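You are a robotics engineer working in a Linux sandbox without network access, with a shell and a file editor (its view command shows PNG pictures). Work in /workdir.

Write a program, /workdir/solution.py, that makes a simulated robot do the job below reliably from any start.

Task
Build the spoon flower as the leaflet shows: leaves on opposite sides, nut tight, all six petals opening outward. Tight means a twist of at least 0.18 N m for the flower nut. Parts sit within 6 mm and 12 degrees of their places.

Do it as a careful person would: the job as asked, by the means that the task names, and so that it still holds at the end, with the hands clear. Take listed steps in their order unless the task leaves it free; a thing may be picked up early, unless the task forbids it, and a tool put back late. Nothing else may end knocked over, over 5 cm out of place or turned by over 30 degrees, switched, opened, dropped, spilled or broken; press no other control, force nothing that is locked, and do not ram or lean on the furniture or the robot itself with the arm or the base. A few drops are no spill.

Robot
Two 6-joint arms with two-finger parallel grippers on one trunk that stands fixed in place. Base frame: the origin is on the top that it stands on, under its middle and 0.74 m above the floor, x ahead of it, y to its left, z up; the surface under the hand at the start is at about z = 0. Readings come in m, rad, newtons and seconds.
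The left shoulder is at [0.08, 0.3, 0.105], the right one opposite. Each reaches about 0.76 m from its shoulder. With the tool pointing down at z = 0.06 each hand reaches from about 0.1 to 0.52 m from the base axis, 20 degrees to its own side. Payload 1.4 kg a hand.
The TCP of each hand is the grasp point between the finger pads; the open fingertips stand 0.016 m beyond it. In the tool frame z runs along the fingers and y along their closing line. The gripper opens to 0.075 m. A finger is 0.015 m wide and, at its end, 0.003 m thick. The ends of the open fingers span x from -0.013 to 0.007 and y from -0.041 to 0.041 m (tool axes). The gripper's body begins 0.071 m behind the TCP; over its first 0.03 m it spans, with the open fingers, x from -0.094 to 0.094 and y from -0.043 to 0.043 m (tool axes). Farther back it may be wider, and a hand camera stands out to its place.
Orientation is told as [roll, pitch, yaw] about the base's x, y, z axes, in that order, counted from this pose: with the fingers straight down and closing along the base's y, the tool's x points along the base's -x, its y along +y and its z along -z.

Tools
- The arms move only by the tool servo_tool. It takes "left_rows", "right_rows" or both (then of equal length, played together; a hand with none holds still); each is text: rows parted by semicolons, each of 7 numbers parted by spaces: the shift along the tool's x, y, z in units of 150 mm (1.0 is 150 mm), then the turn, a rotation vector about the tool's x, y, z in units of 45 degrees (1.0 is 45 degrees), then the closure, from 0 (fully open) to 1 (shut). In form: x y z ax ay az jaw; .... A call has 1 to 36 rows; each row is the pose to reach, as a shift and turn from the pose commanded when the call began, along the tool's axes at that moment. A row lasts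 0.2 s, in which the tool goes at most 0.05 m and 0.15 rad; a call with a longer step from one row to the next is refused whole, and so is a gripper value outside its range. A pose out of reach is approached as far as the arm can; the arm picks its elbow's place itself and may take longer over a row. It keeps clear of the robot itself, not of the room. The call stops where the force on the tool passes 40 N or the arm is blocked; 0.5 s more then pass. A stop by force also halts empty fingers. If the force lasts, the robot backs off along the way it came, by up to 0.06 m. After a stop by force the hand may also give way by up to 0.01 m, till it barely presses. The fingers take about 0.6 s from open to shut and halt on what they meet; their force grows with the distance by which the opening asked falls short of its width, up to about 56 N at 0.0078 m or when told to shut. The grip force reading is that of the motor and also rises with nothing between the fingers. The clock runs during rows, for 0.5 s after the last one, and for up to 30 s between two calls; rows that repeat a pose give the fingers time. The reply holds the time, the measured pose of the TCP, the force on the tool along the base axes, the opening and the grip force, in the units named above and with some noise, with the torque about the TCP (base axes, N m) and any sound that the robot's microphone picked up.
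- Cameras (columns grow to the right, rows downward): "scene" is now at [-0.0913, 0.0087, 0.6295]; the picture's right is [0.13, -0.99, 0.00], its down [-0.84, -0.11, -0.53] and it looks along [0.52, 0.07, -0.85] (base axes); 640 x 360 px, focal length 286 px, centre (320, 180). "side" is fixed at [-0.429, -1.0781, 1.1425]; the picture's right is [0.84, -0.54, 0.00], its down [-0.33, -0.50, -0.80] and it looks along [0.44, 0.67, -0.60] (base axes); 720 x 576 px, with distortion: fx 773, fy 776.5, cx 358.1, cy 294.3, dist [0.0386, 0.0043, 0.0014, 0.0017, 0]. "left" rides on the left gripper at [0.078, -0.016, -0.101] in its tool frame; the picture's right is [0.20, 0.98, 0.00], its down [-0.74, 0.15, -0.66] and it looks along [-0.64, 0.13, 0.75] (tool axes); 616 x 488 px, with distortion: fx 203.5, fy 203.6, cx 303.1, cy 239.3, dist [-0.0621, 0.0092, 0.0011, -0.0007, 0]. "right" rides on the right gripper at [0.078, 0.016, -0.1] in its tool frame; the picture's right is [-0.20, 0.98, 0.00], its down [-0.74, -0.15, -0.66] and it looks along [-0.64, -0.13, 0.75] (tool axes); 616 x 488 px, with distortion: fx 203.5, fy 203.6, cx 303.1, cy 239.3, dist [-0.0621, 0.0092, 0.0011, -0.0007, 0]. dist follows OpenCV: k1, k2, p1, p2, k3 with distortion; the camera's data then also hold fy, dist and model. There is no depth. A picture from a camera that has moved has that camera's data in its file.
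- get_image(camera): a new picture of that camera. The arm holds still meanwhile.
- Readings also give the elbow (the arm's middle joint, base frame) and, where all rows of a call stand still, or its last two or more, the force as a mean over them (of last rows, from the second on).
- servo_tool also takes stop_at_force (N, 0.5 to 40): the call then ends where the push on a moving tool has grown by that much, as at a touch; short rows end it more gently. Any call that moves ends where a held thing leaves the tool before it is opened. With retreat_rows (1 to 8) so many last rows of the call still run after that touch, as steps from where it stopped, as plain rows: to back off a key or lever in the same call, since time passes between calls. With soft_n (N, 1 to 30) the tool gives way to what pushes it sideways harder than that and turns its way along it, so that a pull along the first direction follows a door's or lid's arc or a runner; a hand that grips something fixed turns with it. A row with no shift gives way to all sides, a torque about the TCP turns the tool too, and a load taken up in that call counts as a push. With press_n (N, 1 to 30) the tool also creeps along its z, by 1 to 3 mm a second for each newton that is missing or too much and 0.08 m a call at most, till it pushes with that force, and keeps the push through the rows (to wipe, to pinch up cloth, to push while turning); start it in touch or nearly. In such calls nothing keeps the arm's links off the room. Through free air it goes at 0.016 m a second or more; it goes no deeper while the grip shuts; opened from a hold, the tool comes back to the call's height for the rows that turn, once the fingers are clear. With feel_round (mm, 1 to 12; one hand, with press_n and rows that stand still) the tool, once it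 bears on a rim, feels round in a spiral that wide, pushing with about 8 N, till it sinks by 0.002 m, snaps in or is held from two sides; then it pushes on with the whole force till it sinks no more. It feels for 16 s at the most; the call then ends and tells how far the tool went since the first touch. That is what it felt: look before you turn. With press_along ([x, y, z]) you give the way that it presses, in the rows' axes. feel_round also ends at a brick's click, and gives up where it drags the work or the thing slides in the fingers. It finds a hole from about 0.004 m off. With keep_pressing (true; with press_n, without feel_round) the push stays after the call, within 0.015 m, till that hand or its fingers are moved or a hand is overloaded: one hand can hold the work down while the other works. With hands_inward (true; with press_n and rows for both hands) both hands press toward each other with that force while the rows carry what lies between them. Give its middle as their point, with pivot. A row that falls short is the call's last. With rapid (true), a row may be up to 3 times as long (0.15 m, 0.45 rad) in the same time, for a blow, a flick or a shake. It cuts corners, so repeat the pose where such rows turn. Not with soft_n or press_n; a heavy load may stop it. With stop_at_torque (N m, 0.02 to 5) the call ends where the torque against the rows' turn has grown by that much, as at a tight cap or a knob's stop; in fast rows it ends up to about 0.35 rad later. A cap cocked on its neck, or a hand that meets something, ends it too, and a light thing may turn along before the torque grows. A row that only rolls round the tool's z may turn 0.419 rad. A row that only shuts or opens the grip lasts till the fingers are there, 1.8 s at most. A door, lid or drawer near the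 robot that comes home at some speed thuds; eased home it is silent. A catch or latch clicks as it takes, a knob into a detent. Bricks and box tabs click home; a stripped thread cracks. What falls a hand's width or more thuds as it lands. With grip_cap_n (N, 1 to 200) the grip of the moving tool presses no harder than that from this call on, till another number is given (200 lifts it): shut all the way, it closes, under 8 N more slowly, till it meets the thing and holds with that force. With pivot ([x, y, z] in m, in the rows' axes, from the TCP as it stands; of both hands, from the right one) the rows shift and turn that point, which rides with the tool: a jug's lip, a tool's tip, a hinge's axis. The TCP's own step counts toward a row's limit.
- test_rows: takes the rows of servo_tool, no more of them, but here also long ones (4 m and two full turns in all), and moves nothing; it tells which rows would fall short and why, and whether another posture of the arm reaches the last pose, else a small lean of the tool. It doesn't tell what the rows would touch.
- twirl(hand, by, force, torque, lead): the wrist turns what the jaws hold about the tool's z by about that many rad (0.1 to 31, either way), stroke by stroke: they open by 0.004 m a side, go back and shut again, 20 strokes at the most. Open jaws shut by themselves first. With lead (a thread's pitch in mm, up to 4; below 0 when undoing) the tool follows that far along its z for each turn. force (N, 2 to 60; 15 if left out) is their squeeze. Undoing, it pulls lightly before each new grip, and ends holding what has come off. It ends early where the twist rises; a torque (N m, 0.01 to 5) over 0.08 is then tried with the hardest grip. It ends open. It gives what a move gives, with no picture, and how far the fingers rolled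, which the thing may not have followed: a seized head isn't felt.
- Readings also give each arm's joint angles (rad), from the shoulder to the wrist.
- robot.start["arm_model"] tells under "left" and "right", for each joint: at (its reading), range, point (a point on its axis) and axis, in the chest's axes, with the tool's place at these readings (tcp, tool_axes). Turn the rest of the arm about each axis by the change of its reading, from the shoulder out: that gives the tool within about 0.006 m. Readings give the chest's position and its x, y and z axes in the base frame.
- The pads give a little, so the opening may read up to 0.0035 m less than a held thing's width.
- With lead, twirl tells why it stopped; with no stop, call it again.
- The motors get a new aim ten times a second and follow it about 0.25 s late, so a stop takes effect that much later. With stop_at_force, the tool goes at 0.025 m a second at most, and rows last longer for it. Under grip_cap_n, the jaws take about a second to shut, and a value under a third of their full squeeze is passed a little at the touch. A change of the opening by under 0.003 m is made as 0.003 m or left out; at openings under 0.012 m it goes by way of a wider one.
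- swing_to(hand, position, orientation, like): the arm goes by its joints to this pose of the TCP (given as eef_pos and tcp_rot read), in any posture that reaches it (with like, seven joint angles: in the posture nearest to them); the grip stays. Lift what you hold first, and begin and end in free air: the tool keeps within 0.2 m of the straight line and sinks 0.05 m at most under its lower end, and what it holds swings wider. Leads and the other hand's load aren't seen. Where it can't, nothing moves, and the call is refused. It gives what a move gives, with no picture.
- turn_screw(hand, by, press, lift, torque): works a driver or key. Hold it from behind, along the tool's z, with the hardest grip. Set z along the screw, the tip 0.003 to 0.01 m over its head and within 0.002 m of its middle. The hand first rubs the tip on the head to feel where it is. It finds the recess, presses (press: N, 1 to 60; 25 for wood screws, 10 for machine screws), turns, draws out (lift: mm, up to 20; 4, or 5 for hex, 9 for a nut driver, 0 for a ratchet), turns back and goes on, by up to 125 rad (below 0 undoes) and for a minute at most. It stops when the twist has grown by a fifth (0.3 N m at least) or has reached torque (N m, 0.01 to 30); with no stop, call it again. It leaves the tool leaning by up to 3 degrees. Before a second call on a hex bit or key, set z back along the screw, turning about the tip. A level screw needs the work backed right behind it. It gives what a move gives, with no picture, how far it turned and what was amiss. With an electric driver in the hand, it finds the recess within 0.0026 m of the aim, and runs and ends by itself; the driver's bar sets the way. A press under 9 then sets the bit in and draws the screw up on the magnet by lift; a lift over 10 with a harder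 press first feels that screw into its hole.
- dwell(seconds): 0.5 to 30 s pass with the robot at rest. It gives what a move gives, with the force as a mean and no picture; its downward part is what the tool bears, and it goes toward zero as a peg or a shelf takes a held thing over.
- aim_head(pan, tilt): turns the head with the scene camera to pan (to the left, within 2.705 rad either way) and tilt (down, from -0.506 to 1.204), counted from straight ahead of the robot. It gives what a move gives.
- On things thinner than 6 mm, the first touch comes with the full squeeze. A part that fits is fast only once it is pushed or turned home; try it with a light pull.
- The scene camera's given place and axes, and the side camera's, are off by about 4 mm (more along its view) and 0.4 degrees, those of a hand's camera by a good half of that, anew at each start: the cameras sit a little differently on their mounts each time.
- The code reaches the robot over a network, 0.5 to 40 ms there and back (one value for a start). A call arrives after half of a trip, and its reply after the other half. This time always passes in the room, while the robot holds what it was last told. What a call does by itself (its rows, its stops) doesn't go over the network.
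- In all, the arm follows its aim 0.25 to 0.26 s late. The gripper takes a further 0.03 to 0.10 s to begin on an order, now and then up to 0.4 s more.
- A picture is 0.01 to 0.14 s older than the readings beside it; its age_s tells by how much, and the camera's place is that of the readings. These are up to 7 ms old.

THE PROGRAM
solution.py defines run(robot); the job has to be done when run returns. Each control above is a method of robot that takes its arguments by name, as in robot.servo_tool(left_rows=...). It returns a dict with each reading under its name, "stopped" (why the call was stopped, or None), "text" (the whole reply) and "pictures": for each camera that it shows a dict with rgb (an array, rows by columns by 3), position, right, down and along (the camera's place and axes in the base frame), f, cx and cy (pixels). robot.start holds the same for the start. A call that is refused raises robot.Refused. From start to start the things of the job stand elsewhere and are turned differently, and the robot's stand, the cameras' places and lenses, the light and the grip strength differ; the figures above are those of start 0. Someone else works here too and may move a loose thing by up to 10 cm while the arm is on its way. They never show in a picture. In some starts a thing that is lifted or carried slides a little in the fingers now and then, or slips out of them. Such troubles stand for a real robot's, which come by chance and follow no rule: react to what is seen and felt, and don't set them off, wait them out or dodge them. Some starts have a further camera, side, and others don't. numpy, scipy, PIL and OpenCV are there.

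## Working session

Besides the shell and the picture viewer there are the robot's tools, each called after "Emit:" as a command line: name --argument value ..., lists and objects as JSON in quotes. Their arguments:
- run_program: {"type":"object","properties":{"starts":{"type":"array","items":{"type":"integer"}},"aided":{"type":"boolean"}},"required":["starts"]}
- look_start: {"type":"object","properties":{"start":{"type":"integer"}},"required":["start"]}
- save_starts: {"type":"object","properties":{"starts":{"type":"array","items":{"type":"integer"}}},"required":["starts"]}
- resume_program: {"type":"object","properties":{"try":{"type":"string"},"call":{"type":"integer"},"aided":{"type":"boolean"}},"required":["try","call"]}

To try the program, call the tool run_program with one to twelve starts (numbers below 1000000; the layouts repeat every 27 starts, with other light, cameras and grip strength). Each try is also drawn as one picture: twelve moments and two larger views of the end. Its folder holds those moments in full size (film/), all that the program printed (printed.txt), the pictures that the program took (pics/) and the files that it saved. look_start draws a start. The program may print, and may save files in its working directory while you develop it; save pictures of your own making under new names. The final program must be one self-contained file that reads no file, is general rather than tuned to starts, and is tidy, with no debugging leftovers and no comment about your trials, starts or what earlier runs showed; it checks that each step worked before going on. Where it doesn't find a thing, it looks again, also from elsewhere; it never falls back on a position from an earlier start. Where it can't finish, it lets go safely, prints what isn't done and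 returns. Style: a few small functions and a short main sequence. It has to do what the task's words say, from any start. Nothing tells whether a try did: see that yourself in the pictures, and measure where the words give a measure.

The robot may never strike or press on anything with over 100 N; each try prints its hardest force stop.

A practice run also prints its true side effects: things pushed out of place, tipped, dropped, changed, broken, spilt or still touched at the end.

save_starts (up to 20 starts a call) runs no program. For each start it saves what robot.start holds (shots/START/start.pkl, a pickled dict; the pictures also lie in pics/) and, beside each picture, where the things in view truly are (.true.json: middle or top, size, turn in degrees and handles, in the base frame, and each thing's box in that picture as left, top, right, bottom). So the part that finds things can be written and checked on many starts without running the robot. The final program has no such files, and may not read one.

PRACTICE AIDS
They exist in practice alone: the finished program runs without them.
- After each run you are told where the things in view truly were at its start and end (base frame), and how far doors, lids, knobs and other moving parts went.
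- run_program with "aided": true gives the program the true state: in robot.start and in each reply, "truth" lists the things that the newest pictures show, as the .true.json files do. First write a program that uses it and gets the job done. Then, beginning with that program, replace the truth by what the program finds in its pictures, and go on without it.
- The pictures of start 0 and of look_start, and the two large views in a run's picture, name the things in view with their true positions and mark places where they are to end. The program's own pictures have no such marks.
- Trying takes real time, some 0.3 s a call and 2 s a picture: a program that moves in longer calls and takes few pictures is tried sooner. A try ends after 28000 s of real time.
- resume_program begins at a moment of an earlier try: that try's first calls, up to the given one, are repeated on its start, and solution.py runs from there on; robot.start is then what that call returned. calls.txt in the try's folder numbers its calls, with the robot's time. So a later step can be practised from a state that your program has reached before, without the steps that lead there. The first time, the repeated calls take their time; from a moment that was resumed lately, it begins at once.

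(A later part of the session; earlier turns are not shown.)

Emit:
run_program --starts '[28,29,31,32,33,34,35,38,48,49]' --aided true

```text
start 28: the program ran to its end; ended at 326 s after 127 calls; force stops 0; side effects: none; picture: runs/051_start28/film.png
truly, at the start (base frame, m): stem sleeve middle [0.334, 0.009, 0.018], turned -8.0 degrees; stem sleeve middle [0.257, 0.33, 0.018], turned -46.0 degrees; stem sleeve middle [0.244, 0.379, 0.018], turned 150.0 degrees; spoon leaf middle [0.294, 0.113, 0.026], turned -179.0 degrees; spoon leaf middle [0.184, 0.204, 0.012], turned 96.0 degrees; petal holder middle [0.482, 0.002, 0.009], turned 86.0 degrees; centre disc middle [0.13, 0.052, 0.004], turned 177.0 degrees; spoon petal middle [0.401, 0.487, 0.013], turned 44.0 degrees; spoon petal middle [0.493, 0.481, 0.011], turned 122.0 degrees; spoon petal middle [0.174, 0.569, 0.003], turned 161.0 degrees; spoon petal middle [0.409, 0.567, 0.011], turned -66.0 degrees; spoon petal middle [0.482, 0.332, 0.003], turned 60.0 degrees; spoon petal middle [0.468, 0.604, 0.0], turned -64.0 degrees; flower nut middle [0.18, 0.379, 0.013], turned 11.0 degrees; roller guard middle [0.368, -0.33, 0.106], turned -90.0 degrees; shaft nut middle [0.368, -0.33, 0.082], turned -90.0 degrees
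truly, at the end (base frame, m): stem sleeve middle [0.334, 0.009, 0.018], turned -8.0 degrees; stem sleeve middle [0.257, 0.33, 0.018], turned -46.0 degrees; stem sleeve middle [0.244, 0.379, 0.018], turned 150.0 degrees; spoon leaf middle [0.294, 0.113, 0.026], turned -179.0 degrees; spoon leaf middle [0.184, 0.204, 0.012], turned 96.0 degrees; petal holder middle [0.482, 0.002, 0.009], turned 86.0 degrees; centre disc middle [0.13, 0.052, 0.004], turned 177.0 degrees; spoon petal middle [0.401, 0.487, 0.013], turned 44.0 degrees; spoon petal middle [0.493, 0.481, 0.011], turned 122.0 degrees; spoon petal middle [0.174, 0.569, 0.003], turned 161.0 degrees; spoon petal middle [0.409, 0.567, 0.011], turned -66.0 degrees; spoon petal middle [0.482, 0.332, 0.003], turned 60.0 degrees; spoon petal middle [0.468, 0.604, 0.0], turned -64.0 degrees; flower nut middle [0.18, 0.379, 0.013], turned 11.0 degrees; stem parts board middle [0.37, 0.125, 0.011], turned -87.0 degrees; spool nut middle [0.38, -0.2, 0.098], turned -90.0 degrees
CRASH

start 29: the program ran to its end; ended at 313 s after 116 calls; force stops 0; side effects: none; picture: runs/051_start29/film.png
truly, at the start (base frame, m): stem sleeve middle [0.263, 0.263, 0.018], turned -123.0 degrees; stem sleeve middle [0.5, 0.005, 0.008], turned 63.0 degrees; stem sleeve middle [0.209, 0.01, 0.018], turned -18.0 degrees; spoon leaf middle [0.416, 0.004, 0.014], turned -65.0 degrees; spoon leaf middle [0.374, 0.14, 0.028], turned 46.0 degrees; petal holder middle [0.585, -0.001, 0.009], turned -58.0 degrees; centre disc middle [0.459, 0.269, 0.004], turned -127.0 degrees; spoon petal middle [0.204, 0.441, 0.003], turned -2.0 degrees; spoon petal middle [0.182, 0.355, 0.003], turned 180.0 degrees;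 spoon petal middle [0.496, 0.365, 0.008], turned -34.0 degrees; spoon petal middle [0.107, 0.435, 0.003], turned -131.0 degrees; spoon petal middle [0.346, 0.38, 0.018], turned -73.0 degrees; spoon petal middle [0.176, 0.149, 0.003], turned -144.0 degrees; flower nut middle [0.047, 0.114, 0.013], turned -120.0 degrees; roller guard middle [0.368, -0.33, 0.106], turned -90.0 degrees; shaft nut middle [0.368, -0.33, 0.082], turned -90.0 degrees
truly, at the end (base frame, m): stem sleeve middle [0.263, 0.263, 0.018], turned -123.0 degrees; stem sleeve middle [0.5, 0.005, 0.008], turned 63.0 degrees; stem sleeve middle [0.209, 0.01, 0.018], turned -18.0 degrees; spoon leaf middle [0.416, 0.004, 0.014], turned -65.0 degrees; spoon leaf middle [0.374, 0.14, 0.028], turned 46.0 degrees; petal holder middle [0.585, -0.001, 0.009], turned -58.0 degrees; centre disc middle [0.459, 0.269, 0.004], turned -127.0 degrees; spoon petal middle [0.204, 0.441, 0.003], turned -2.0 degrees; spoon petal middle [0.182, 0.355, 0.003], turned 180.0 degrees; spoon petal middle [0.496, 0.365, 0.008], turned -34.0 degrees; spoon petal middle [0.107, 0.435, 0.003], turned -131.0 degrees; spoon petal middle [0.346, 0.38, 0.018], turned -73.0 degrees; spoon petal middle [0.176, 0.149, 0.003], turned -144.0 degrees; flower nut middle [0.047, 0.114, 0.013], turned -120.0 degrees; spool nut middle [0.38, -0.2, 0.098], turned -90.0 degrees; wire spool middle [0.38, -0.2, 0.068], turned -90.0 degrees
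CRASH

start 31: the program ran to its end; ended at 299 s after 114 calls; force stops 0; side effects: none; picture: runs/051_start31/film.png
truly, at the start (base frame, m): stem sleeve middle [0.397, -0.006, 0.018], turned -118.0 degrees; stem sleeve middle [0.395, -0.064, 0.018], turned -141.0 degrees; stem sleeve middle [0.306, -0.009, 0.018], turned 102.0 degrees; spoon leaf middle [0.126, 0.098, 0.012], turned -110.0 degrees; spoon leaf middle [0.472, 0.174, 0.032], turned -24.0 degrees; petal holder middle [0.335, 0.072, 0.019], turned -172.0 degrees; centre disc middle [0.15, 0.205, 0.004], turned 56.0 degrees; spoon petal middle [0.47, 0.309, 0.003], turned -60.0 degrees; spoon petal middle [0.16, 0.352, 0.003], turned -89.0 degrees; spoon petal middle [0.371, 0.437, 0.014], turned -147.0 degrees; spoon petal middle [0.401, 0.583, 0.003], turned 173.0 degrees; spoon petal middle [0.259, 0.536, 0.012], turned -13.0 degrees; spoon petal middle [0.181, 0.44, 0.003], turned 59.0 degrees; flower nut middle [0.197, 0.594, 0.013], turned -91.0 degrees; roller guard middle [0.368, -0.33, 0.106], turned -90.0 degrees; shaft nut middle [0.368, -0.33, 0.082], turned -90.0 degrees
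truly, at the end (base frame, m): stem sleeve middle [0.397, -0.006, 0.018], turned -118.0 degrees; stem sleeve middle [0.395, -0.064, 0.018], turned -141.0 degrees; stem sleeve middle [0.306, -0.009, 0.018], turned 102.0 degrees; spoon leaf middle [0.126, 0.098, 0.012], turned -110.0 degrees; spoon leaf middle [0.472, 0.174, 0.032], turned -24.0 degrees; petal holder middle [0.335, 0.072, 0.019], turned -172.0 degrees; centre disc middle [0.15, 0.205, 0.004], turned 56.0 degrees; spoon petal middle [0.47, 0.309, 0.003], turned -60.0 degrees; spoon petal middle [0.16, 0.352, 0.003], turned -89.0 degrees; spoon petal middle [0.371, 0.437, 0.014], turned -147.0 degrees; spoon petal middle [0.401, 0.583, 0.003], turned 173.0 degrees; spoon petal middle [0.259, 0.536, 0.012], turned -13.0 degrees; spoon petal middle [0.181, 0.44, 0.003], turned 59.0 degrees; flower nut middle [0.197, 0.594, 0.013], turned -91.0 degrees; flower stand middle [0.36, 0.295, 0.095], turned -90.0 degrees; petal board middle [0.37, 0.48, 0.012], turned -90.0 degrees
CRASH

start 32: the program ran to its end; ended at 313 s after 122 calls; force stops 0; side effects: none; picture: runs/051_start32/film.png
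truly, at the start (base frame, m): stem sleeve middle [0.391, 0.005, 0.018], turned 129.0 degrees; stem sleeve middle [0.465, -0.168, 0.028], turned -35.0 degrees; stem sleeve middle [0.45, -0.246, 0.018], turned -89.0 degrees; spoon leaf middle [0.032, -0.143, 0.012], turned -78.0 degrees; spoon leaf middle [0.224, -0.27, 0.012], turned -177.0 degrees; petal holder middle [0.132, 0.017, 0.009], turned 83.0 degrees; centre disc middle [0.175, -0.134, 0.01], turned -61.0 degrees; spoon petal middle [0.365, 0.153, 0.011], turned 43.0 degrees; spoon petal middle [0.28, 0.209, 0.013], turned 133.0 degrees; spoon petal middle [0.103, 0.108, 0.003], turned 72.0 degrees; spoon petal middle [0.441, 0.085, 0.003], turned 89.0 degrees; spoon petal middle [0.26, 0.276, 0.013], turned -137.0 degrees; spoon petal middle [0.045, 0.196, 0.049], turned -175.0 degrees; flower nut middle [0.454, 0.031, 0.013], turned 98.0 degrees; petal board middle [0.335, 0.232, 0.012], turned -91.0 degrees; spool nut middle [0.33, -0.45, 0.098], turned -90.0 degrees
truly, at the end (base frame, m): stem sleeve middle [0.391, 0.005, 0.018], turned 129.0 degrees; stem sleeve middle [0.465, -0.168, 0.028], turned -35.0 degrees; stem sleeve middle [0.45, -0.246, 0.018], turned -89.0 degrees; spoon leaf middle [0.032, -0.143, 0.012], turned -78.0 degrees; spoon leaf middle [0.224, -0.27, 0.012], turned -177.0 degrees; petal holder middle [0.132, 0.017, 0.009], turned 83.0 degrees; centre disc middle [0.175, -0.134, 0.01], turned -61.0 degrees; spoon petal middle [0.365, 0.153, 0.011], turned 43.0 degrees; spoon petal middle [0.28, 0.209, 0.013], turned 133.0 degrees; spoon petal middle [0.103, 0.108, 0.003], turned 72.0 degrees; spoon petal middle [0.441, 0.085, 0.003], turned 89.0 degrees; spoon petal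 middle [0.26, 0.276, 0.013], turned -137.0 degrees; spoon petal middle [0.045, 0.196, 0.049], turned -175.0 degrees; flower nut middle [0.454, 0.031, 0.013], turned 98.0 degrees; flower stand middle [0.31, 0.045, 0.095], turned -90.0 degrees; petal board middle [0.335, 0.232, 0.012], turned -91.0 degrees
CRASH

start 33: the program ran to its end; ended at 289 s after 114 calls; force stops 0; side effects: none; picture: runs/051_start33/film.png
truly, at the start (base frame, m): stem sleeve middle [0.191, -0.108, 0.028], turned 131.0 degrees; stem sleeve middle [0.143, -0.146, 0.018], turned 49.0 degrees; stem sleeve middle [0.402, -0.123, 0.028], turned 101.0 degrees; spoon leaf middle [0.418, -0.274, 0.012], turned 119.0 degrees; spoon leaf middle [0.295, -0.18, 0.022], turned -57.0 degrees; petal holder middle [0.104, 0.07, 0.009], turned -160.0 degrees; centre disc middle [0.251, -0.054, 0.014], turned -151.0 degrees; spoon petal middle [0.371, 0.162, 0.013], turned -105.0 degrees; spoon petal middle [0.32, 0.333, 0.003], turned 174.0 degrees; spoon petal middle [0.196, 0.162, 0.011], turned 155.0 degrees; spoon petal middle [0.073, 0.149, 0.003], turned -39.0 degrees; spoon petal middle [0.305, 0.119, 0.008], turned -9.0 degrees; spoon petal middle [0.19, 0.019, 0.003], turned -166.0 degrees; flower nut middle [0.118, -0.094, 0.013], turned 51.0 degrees; petal board middle [0.325, 0.213, 0.012], turned -84.0 degrees; spool nut middle [0.33, -0.45, 0.098], turned -90.0 degrees
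truly, at the end (base frame, m): stem sleeve middle [0.191, -0.108, 0.028], turned 131.0 degrees; stem sleeve middle [0.143, -0.146, 0.018], turned 49.0 degrees; stem sleeve middle [0.402, -0.123, 0.028], turned 101.0 degrees; spoon leaf middle [0.418, -0.274, 0.012], turned 119.0 degrees; spoon leaf middle [0.295, -0.18, 0.022], turned -57.0 degrees; petal holder middle [0.104, 0.07, 0.009], turned -160.0 degrees; centre disc middle [0.251, -0.054, 0.014], turned -151.0 degrees; spoon petal middle [0.371, 0.162, 0.013], turned -105.0 degrees; spoon petal middle [0.32, 0.333, 0.003], turned 174.0 degrees; spoon petal middle [0.196, 0.162, 0.011], turned 155.0 degrees; spoon petal middle [0.073, 0.149, 0.003], turned -39.0 degrees; spoon petal middle [0.305, 0.119, 0.008], turned -9.0 degrees; spoon petal middle [0.19, 0.019, 0.003], turned -166.0 degrees; flower nut middle [0.118, -0.094, 0.013], turned 51.0 degrees; flower stand middle [0.31, 0.045, 0.095], turned -90.0 degrees; petal board middle [0.325, 0.213, 0.012], turned -84.0 degrees
CRASH

start 34: the program ran to its end; ended at 291 s after 111 calls; force stops 0; side effects: none; picture: runs/051_start34/film.png
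truly, at the start (base frame, m): stem sleeve middle [0.378, 0.211, 0.008], turned 179.0 degrees; stem sleeve middle [0.495, 0.447, 0.018], turned -164.0 degrees; stem sleeve middle [0.548, 0.184, 0.018], turned 163.0 degrees; spoon leaf middle [0.297, 0.256, 0.026], turned 178.0 degrees; spoon leaf middle [0.165, 0.253, 0.012], turned 97.0 degrees; petal holder middle [0.208, 0.138, 0.009], turned -39.0 degrees; centre disc middle [0.221, 0.373, 0.009], turned 60.0 degrees; spoon petal middle [0.257, 0.589, 0.007], turned -90.0 degrees; spoon petal middle [0.152, 0.703, 0.003], turned 157.0 degrees; spoon petal middle [0.206, 0.464, 0.003], turned 23.0 degrees; spoon petal middle [0.412, 0.646, 0.013], turned -94.0 degrees; spoon petal middle [0.464, 0.491, 0.003], turned -171.0 degrees; spoon petal middle [0.144, 0.56, 0.003], turned 58.0 degrees; flower nut middle [0.159, 0.771, 0.013], turned -138.0 degrees; stem parts board middle [0.375, 0.315, 0.011], turned -90.0 degrees; guard nut middle [0.368, -0.178, 0.108], turned -90.0 degrees
truly, at the end (base frame, m): stem sleeve middle [0.378, 0.211, 0.008], turned 179.0 degrees; stem sleeve middle [0.495, 0.447, 0.018], turned -164.0 degrees; stem sleeve middle [0.548, 0.184, 0.018], turned 163.0 degrees; spoon leaf middle [0.297, 0.256, 0.026], turned 178.0 degrees; spoon leaf middle [0.165, 0.253, 0.012], turned 97.0 degrees; petal holder middle [0.208, 0.138, 0.009], turned -39.0 degrees; centre disc middle [0.221, 0.373, 0.009], turned 60.0 degrees; spoon petal middle [0.257, 0.589, 0.007], turned -90.0 degrees; spoon petal middle [0.152, 0.703, 0.003], turned 157.0 degrees; spoon petal middle [0.206, 0.464, 0.003], turned 23.0 degrees; spoon petal middle [0.412, 0.646, 0.013], turned -94.0 degrees; spoon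 petal middle [0.464, 0.491, 0.003], turned -171.0 degrees; spoon petal middle [0.144, 0.56, 0.003], turned 58.0 degrees; flower nut middle [0.159, 0.771, 0.013], turned -138.0 degrees; stem parts board middle [0.375, 0.315, 0.011], turned -90.0 degrees; spool nut middle [0.38, 0.0, 0.098], turned -90.0 degrees
CRASH

start 35: the program ran to its end; ended at 289 s after 111 calls; force stops 0; side effects: none; picture: runs/051_start35/film.png
truly, at the start (base frame, m): stem sleeve middle [0.438, -0.052, 0.028], turned 138.0 degrees; stem sleeve middle [0.242, 0.194, 0.018], turned -165.0 degrees; stem sleeve middle [0.339, -0.089, 0.018], turned -79.0 degrees; spoon leaf middle [0.399, -0.145, 0.012], turned -76.0 degrees; spoon leaf middle [0.345, 0.036, 0.023], turned -48.0 degrees; petal holder middle [0.476, 0.179, 0.009], turned 25.0 degrees; centre disc middle [0.286, -0.115, 0.004], turned -155.0 degrees; spoon petal middle [0.138, 0.426, 0.003], turned -108.0 degrees; spoon petal middle [0.303, 0.349, 0.013], turned -69.0 degrees; spoon petal middle [0.435, 0.471, 0.007], turned 53.0 degrees; spoon petal middle [0.295, 0.435, 0.011], turned -132.0 degrees; spoon petal middle [0.186, 0.341, 0.003], turned -17.0 degrees; spoon petal middle [0.486, 0.398, 0.013], turned 113.0 degrees; flower nut middle [0.186, 0.214, 0.013], turned 22.0 degrees; spool nut middle [0.38, -0.3, 0.098], turned -90.0 degrees; wire spool middle [0.38, -0.3, 0.068], turned -90.0 degrees
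truly, at the end (base frame, m): stem sleeve middle [0.438, -0.052, 0.028], turned 138.0 degrees; stem sleeve middle [0.242, 0.194, 0.018], turned -165.0 degrees; stem sleeve middle [0.339, -0.089, 0.018], turned -79.0 degrees; spoon leaf middle [0.399, -0.145, 0.012], turned -76.0 degrees; spoon leaf middle [0.345, 0.036, 0.023], turned -48.0 degrees; petal holder middle [0.476, 0.179, 0.009], turned 25.0 degrees; centre disc middle [0.286, -0.115, 0.004], turned -155.0 degrees; spoon petal middle [0.138, 0.426, 0.003], turned -108.0 degrees; spoon petal middle [0.303, 0.349, 0.013], turned -69.0 degrees; spoon petal middle [0.435, 0.471, 0.007], turned 53.0 degrees; spoon petal middle [0.295, 0.435, 0.011], turned -132.0 degrees; spoon petal middle [0.186, 0.341, 0.003], turned -17.0 degrees; spoon petal middle [0.486, 0.398, 0.013], turned 113.0 degrees; flower nut middle [0.186, 0.214, 0.013], turned 22.0 degrees; flower stand middle [0.36, 0.195, 0.095], turned -90.0 degrees; stem parts board middle [0.346, 0.019, 0.011], turned -90.0 degrees
CRASH

start 38: the program ran to its end; ended at 166 s after 74 calls; force stops 0; side effects: none; picture: runs/051_start38/film.png
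truly, at the start (base frame, m): stem sleeve middle [0.228, 0.373, 0.018], turned 68.0 degrees; stem sleeve middle [0.42, 0.196, 0.028], turned 146.0 degrees; stem sleeve middle [0.191, 0.32, 0.018], turned -87.0 degrees; spoon leaf middle [0.184, 0.078, 0.012], turned -23.0 degrees; spoon leaf middle [0.144, 0.386, 0.012], turned -140.0 degrees; petal holder middle [0.376, 0.059, 0.009], turned 80.0 degrees; centre disc middle [0.272, 0.454, 0.004], turned 75.0 degrees; spoon petal middle [0.274, 0.671, 0.003], turned 170.0 degrees; spoon petal middle [0.606, 0.649, 0.003], turned -70.0 degrees; spoon petal middle [0.078, 0.584, 0.003], turned -164.0 degrees; spoon petal middle [0.358, 0.525, 0.015], turned -44.0 degrees; spoon petal middle [0.484, 0.371, 0.003], turned 1.0 degrees; spoon petal middle [0.454, 0.572, 0.013], turned -44.0 degrees; flower nut middle [0.125, 0.508, 0.013], turned 95.0 degrees; guard nut middle [0.368, -0.278, 0.108], turned -90.0 degrees; roller guard middle [0.368, -0.23, 0.106], turned -90.0 degrees
truly, at the end (base frame, m): stem sleeve middle [0.228, 0.373, 0.018], turned 68.0 degrees; stem sleeve middle [0.42, 0.196, 0.028], turned 146.0 degrees; stem sleeve middle [0.191, 0.32, 0.018], turned -87.0 degrees; spoon leaf middle [0.184, 0.078, 0.012], turned -23.0 degrees; spoon leaf middle [0.144, 0.386, 0.012], turned -140.0 degrees; petal holder middle [0.376, 0.059, 0.009], turned 80.0 degrees; centre disc middle [0.272, 0.454, 0.004], turned 75.0 degrees; spoon petal middle [0.274, 0.671, 0.003], turned 170.0 degrees; spoon petal middle [0.606, 0.649, 0.003], turned -70.0 degrees; spoon petal middle [0.078, 0.584, 0.003], turned -164.0 degrees; spoon petal middle [0.358, 0.525, 0.015], turned -44.0 degrees; spoon petal middle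 [0.484, 0.371, 0.003], turned 1.0 degrees; spoon petal middle [0.454, 0.572, 0.013], turned -44.0 degrees; flower nut middle [0.125, 0.508, 0.013], turned 95.0 degrees; guard nut middle [0.368, -0.278, 0.108], turned -90.0 degrees; roller guard middle [0.368, -0.23, 0.106], turned -90.0 degrees
CRASH

start 48: the program ran to its end; ended at 301 s after 118 calls; force stops 0; side effects: none; picture: runs/051_start48/film.png
truly, at the start (base frame, m): stem sleeve middle [0.237, 0.402, 0.018], turned 137.0 degrees; stem sleeve middle [0.461, 0.267, 0.028], turned -21.0 degrees; stem sleeve middle [0.123, 0.258, 0.018], turned -127.0 degrees; spoon leaf middle [0.346, 0.058, 0.012], turned 150.0 degrees; spoon leaf middle [0.282, 0.179, 0.022], turned 79.0 degrees; petal holder middle [0.488, 0.085, 0.009], turned -176.0 degrees; centre disc middle [0.232, 0.267, 0.013], turned -11.0 degrees; spoon petal middle [0.174, 0.59, 0.003], turned 21.0 degrees; spoon petal middle [0.119, 0.493, 0.003], turned -168.0 degrees; spoon petal middle [0.495, 0.559, 0.013], turned -74.0 degrees; spoon petal middle [0.168, 0.393, 0.003], turned 31.0 degrees; spoon petal middle [0.104, 0.636, 0.003], turned 90.0 degrees; spoon petal middle [0.466, 0.421, 0.003], turned -157.0 degrees; flower nut middle [0.327, 0.482, 0.013], turned -103.0 degrees; guard nut middle [0.368, -0.278, 0.108], turned -90.0 degrees; roller guard middle [0.368, -0.23, 0.106], turned -90.0 degrees
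truly, at the end (base frame, m): stem sleeve middle [0.237, 0.402, 0.018], turned 137.0 degrees; stem sleeve middle [0.461, 0.267, 0.028], turned -21.0 degrees; stem sleeve middle [0.123, 0.258, 0.018], turned -127.0 degrees; spoon leaf middle [0.346, 0.058, 0.012], turned 150.0 degrees; spoon leaf middle [0.282, 0.179, 0.022], turned 79.0 degrees; petal holder middle [0.488, 0.085, 0.009], turned -176.0 degrees; centre disc middle [0.232, 0.267, 0.013], turned -11.0 degrees; spoon petal middle [0.174, 0.59, 0.003], turned 21.0 degrees; spoon petal middle [0.119, 0.493, 0.003], turned -168.0 degrees; spoon petal middle [0.495, 0.559, 0.013], turned -74.0 degrees; spoon petal middle [0.168, 0.393, 0.003], turned 31.0 degrees; spoon petal middle [0.104, 0.636, 0.003], turned 90.0 degrees; spoon petal middle [0.466, 0.421, 0.003], turned -157.0 degrees; flower nut middle [0.327, 0.482, 0.013], turned -103.0 degrees; stem parts board middle [0.375, 0.215, 0.011], turned -90.0 degrees; spool nut middle [0.38, -0.1, 0.098], turned -90.0 degrees
CRASH

start 49: the program ran to its end; ended at 278 s after 111 calls; force stops 0; side effects: none; picture: runs/051_start49/film.png
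truly, at the start (base frame, m): stem sleeve middle [0.345, 0.156, 0.018], turned 109.0 degrees; stem sleeve middle [0.234, 0.535, 0.018], turned -53.0 degrees; stem sleeve middle [0.282, 0.481, 0.018], turned -92.0 degrees; spoon leaf middle [0.501, 0.358, 0.022], turned 73.0 degrees; spoon leaf middle [0.324, 0.343, 0.03], turned 70.0 degrees; petal holder middle [0.173, 0.209, 0.009], turned -91.0 degrees; centre disc middle [0.147, 0.471, 0.004], turned -79.0 degrees; spoon petal middle [0.387, 0.663, 0.018], turned -170.0 degrees; spoon petal middle [0.176, 0.55, 0.003], turned 45.0 degrees; spoon petal middle [0.224, 0.669, 0.007], turned 176.0 degrees; spoon petal middle [0.468, 0.531, 0.003], turned 88.0 degrees; spoon petal middle [0.088, 0.666, 0.003], turned -69.0 degrees; spoon petal middle [0.304, 0.649, 0.013], turned 153.0 degrees; flower nut middle [0.134, 0.384, 0.013], turned -155.0 degrees; guard nut middle [0.368, -0.178, 0.108], turned -90.0 degrees; scrap tray middle [0.44, -0.31, 0.015], turned -90.0 degrees
truly, at the end (base frame, m): stem sleeve middle [0.345, 0.156, 0.018], turned 109.0 degrees; stem sleeve middle [0.234, 0.535, 0.018], turned -53.0 degrees; stem sleeve middle [0.282, 0.481, 0.018], turned -92.0 degrees; spoon leaf middle [0.501, 0.358, 0.022], turned 73.0 degrees; spoon leaf middle [0.324, 0.343, 0.03], turned 70.0 degrees; petal holder middle [0.173, 0.209, 0.009], turned -91.0 degrees; centre disc middle [0.147, 0.471, 0.004], turned -79.0 degrees; spoon petal middle [0.387, 0.663, 0.018], turned -170.0 degrees; spoon petal middle [0.176, 0.55, 0.003], turned 45.0 degrees; spoon petal middle [0.224, 0.669, 0.007], turned 176.0 degrees; spoon petal middle [0.468, 0.531, 0.003], turned 88.0 degrees; spoon petal middle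 [0.088, 0.666, 0.003], turned -69.0 degrees; spoon petal middle [0.304, 0.649, 0.013], turned 153.0 degrees; flower nut middle [0.134, 0.384, 0.013], turned -155.0 degrees; stem parts board middle [0.375, 0.315, 0.011], turned -90.0 degrees; spool nut middle [0.38, 0.0, 0.098], turned -90.0 degrees
CRASH
```

```bash
cd /workdir; for d in runs/051_start*; do echo == $d; tail -n 9 $d/log.txt | cut -c1-220; done | head -120; tail -30 /tmp/mem.txt
```

```text
== runs/051_start28
  File "solution.py", line 2040, in h
    try: r=g(*a,**k)
           ~^^^^^^^^
  File "solution.py", line 1376, in find_parts
    votes.checked += [part] * (part.score < 0.36)
                     ~~~~~~~^~~~~~~~~~~~~~~~~~~~~
TypeError: can't multiply sequence by non-int of type 'numpy.bool'

  269 c127 v36 END cpu 49 MB 334
== runs/051_start29
  File "solution.py", line 2040, in h
    try: r=g(*a,**k)
           ~^^^^^^^^
  File "solution.py", line 1376, in find_parts
    votes.checked += [part] * (part.score < 0.36)
                     ~~~~~~~^~~~~~~~~~~~~~~~~~~~~
TypeError: can't multiply sequence by non-int of type 'numpy.bool'

  242 c116 v33 END cpu 44 MB 327
== runs/051_start31
  File "solution.py", line 2040, in h
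    try: r=g(*a,**k)
           ~^^^^^^^^
  File "solution.py", line 1376, in find_parts
    votes.checked += [part] * (part.score < 0.36)
                     ~~~~~~~^~~~~~~~~~~~~~~~~~~~~
TypeError: can't multiply sequence by non-int of type 'numpy.bool'

  277 c114 v32 END cpu 57 MB 324
== runs/051_start32
  File "solution.py", line 2040, in h
    try: r=g(*a,**k)
           ~^^^^^^^^
  File "solution.py", line 1376, in find_parts
    votes.checked += [part] * (part.score < 0.36)
                     ~~~~~~~^~~~~~~~~~~~~~~~~~~~~
TypeError: can't multiply sequence by non-int of type 'numpy.bool'

  267 c122 v34 END cpu 51 MB 329
== runs/051_start33
  File "solution.py", line 2040, in h
    try: r=g(*a,**k)
           ~^^^^^^^^
  File "solution.py", line 1376, in find_parts
    votes.checked += [part] * (part.score < 0.36)
                     ~~~~~~~^~~~~~~~~~~~~~~~~~~~~
TypeError: can't multiply sequence by non-int of type 'numpy.bool'

  235 c114 v32 END cpu 44 MB 327
== runs/051_start34
  File "solution.py", line 2040, in h
    try: r=g(*a,**k)
           ~^^^^^^^^
  File "solution.py", line 1376, in find_parts
    votes.checked += [part] * (part.score < 0.36)
                     ~~~~~~~^~~~~~~~~~~~~~~~~~~~~
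TypeError: can't multiply sequence by non-int of type 'numpy.bool'

  265 c111 v33 END cpu 44 MB 326
== runs/051_start35
  File "solution.py", line 2040, in h
    try: r=g(*a,**k)
           ~^^^^^^^^
  File "solution.py", line 1376, in find_parts
    votes.checked += [part] * (part.score < 0.36)
                     ~~~~~~~^~~~~~~~~~~~~~~~~~~~~
TypeError: can't multiply sequence by non-int of type 'numpy.bool'

  266 c111 v34 END cpu 46 MB 329
== runs/051_start38
    things = find_fixtures(world, views)
  File "solution.py", line 2040, in h
    try: r=g(*a,**k)
           ~^^^^^^^^
  File "solution.py", line 1346, in find_fixtures
    raise Failed(f"the {kind} is not in sight")
<run_path>.Failed: the petal board is not in sight

  112 c74 v22 END cpu 14 MB 275
== runs/051_start48
  File "solution.py", line 2040, in h
    try: r=g(*a,**k)
           ~^^^^^^^^
  File "solution.py", line 1376, in find_parts
    votes.checked += [part] * (part.score < 0.36)
                     ~~~~~~~^~~~~~~~~~~~~~~~~~~~~
TypeError: can't multiply sequence by non-int of type 'numpy.bool'

  250 c118 v36 END cpu 46 MB 333
== runs/051_start49
  File "solution.py", line 2040, in h
    try: r=g(*a,**k)
           ~^^^^^^^^
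  File "solution.py", line 1376, in find_parts
    votes.checked += [part] * (part.score < 0.36)
                     ~~~~~~~^~~~~~~~~~~~~~~~~~~~~
TypeError: can't multiply sequence by non-int of type 'numpy.bool'

  245 c111 v34 END cpu 45 MB 330
02:01:01 320 3664
0.52 0.49 0.34 1/126 10794
02:01:31 989 2995
0.48 0.47 0.34 2/163 10867
02:02:01 1386 2598
0.59 0.49 0.35 3/179 10895
02:02:31 1890 2094
1.36 0.67 0.42 13/177 10899
02:03:01 2516 1468
7.59 2.24 0.95 22/177 10903
02:03:31 2430 1553
11.24 3.65 1.46 18/174 10918
02:04:01 2360 1623
12.08 4.60 1.85 6/174 10922
02:04:31 2450 1533
8.65 4.47 1.89 10/174 10926
02:05:01 2670 1314
8.91 4.91 2.12 14/174 10930
02:05:32 1883 2101
8.91 5.33 2.35 6/159 10961
02:06:02 835 3149
6.78 5.16 2.39 3/142 10974
02:06:32 346 3638
4.16 4.68 2.32 1/129 11023
02:07:02 356 3628
2.59 4.25 2.25 1/128 11027
02:07:32 367 3617
1.57 3.84 2.17 2/128 11031
02:08:02 363 3621
0.95 3.47 2.10 2/128 11035
```

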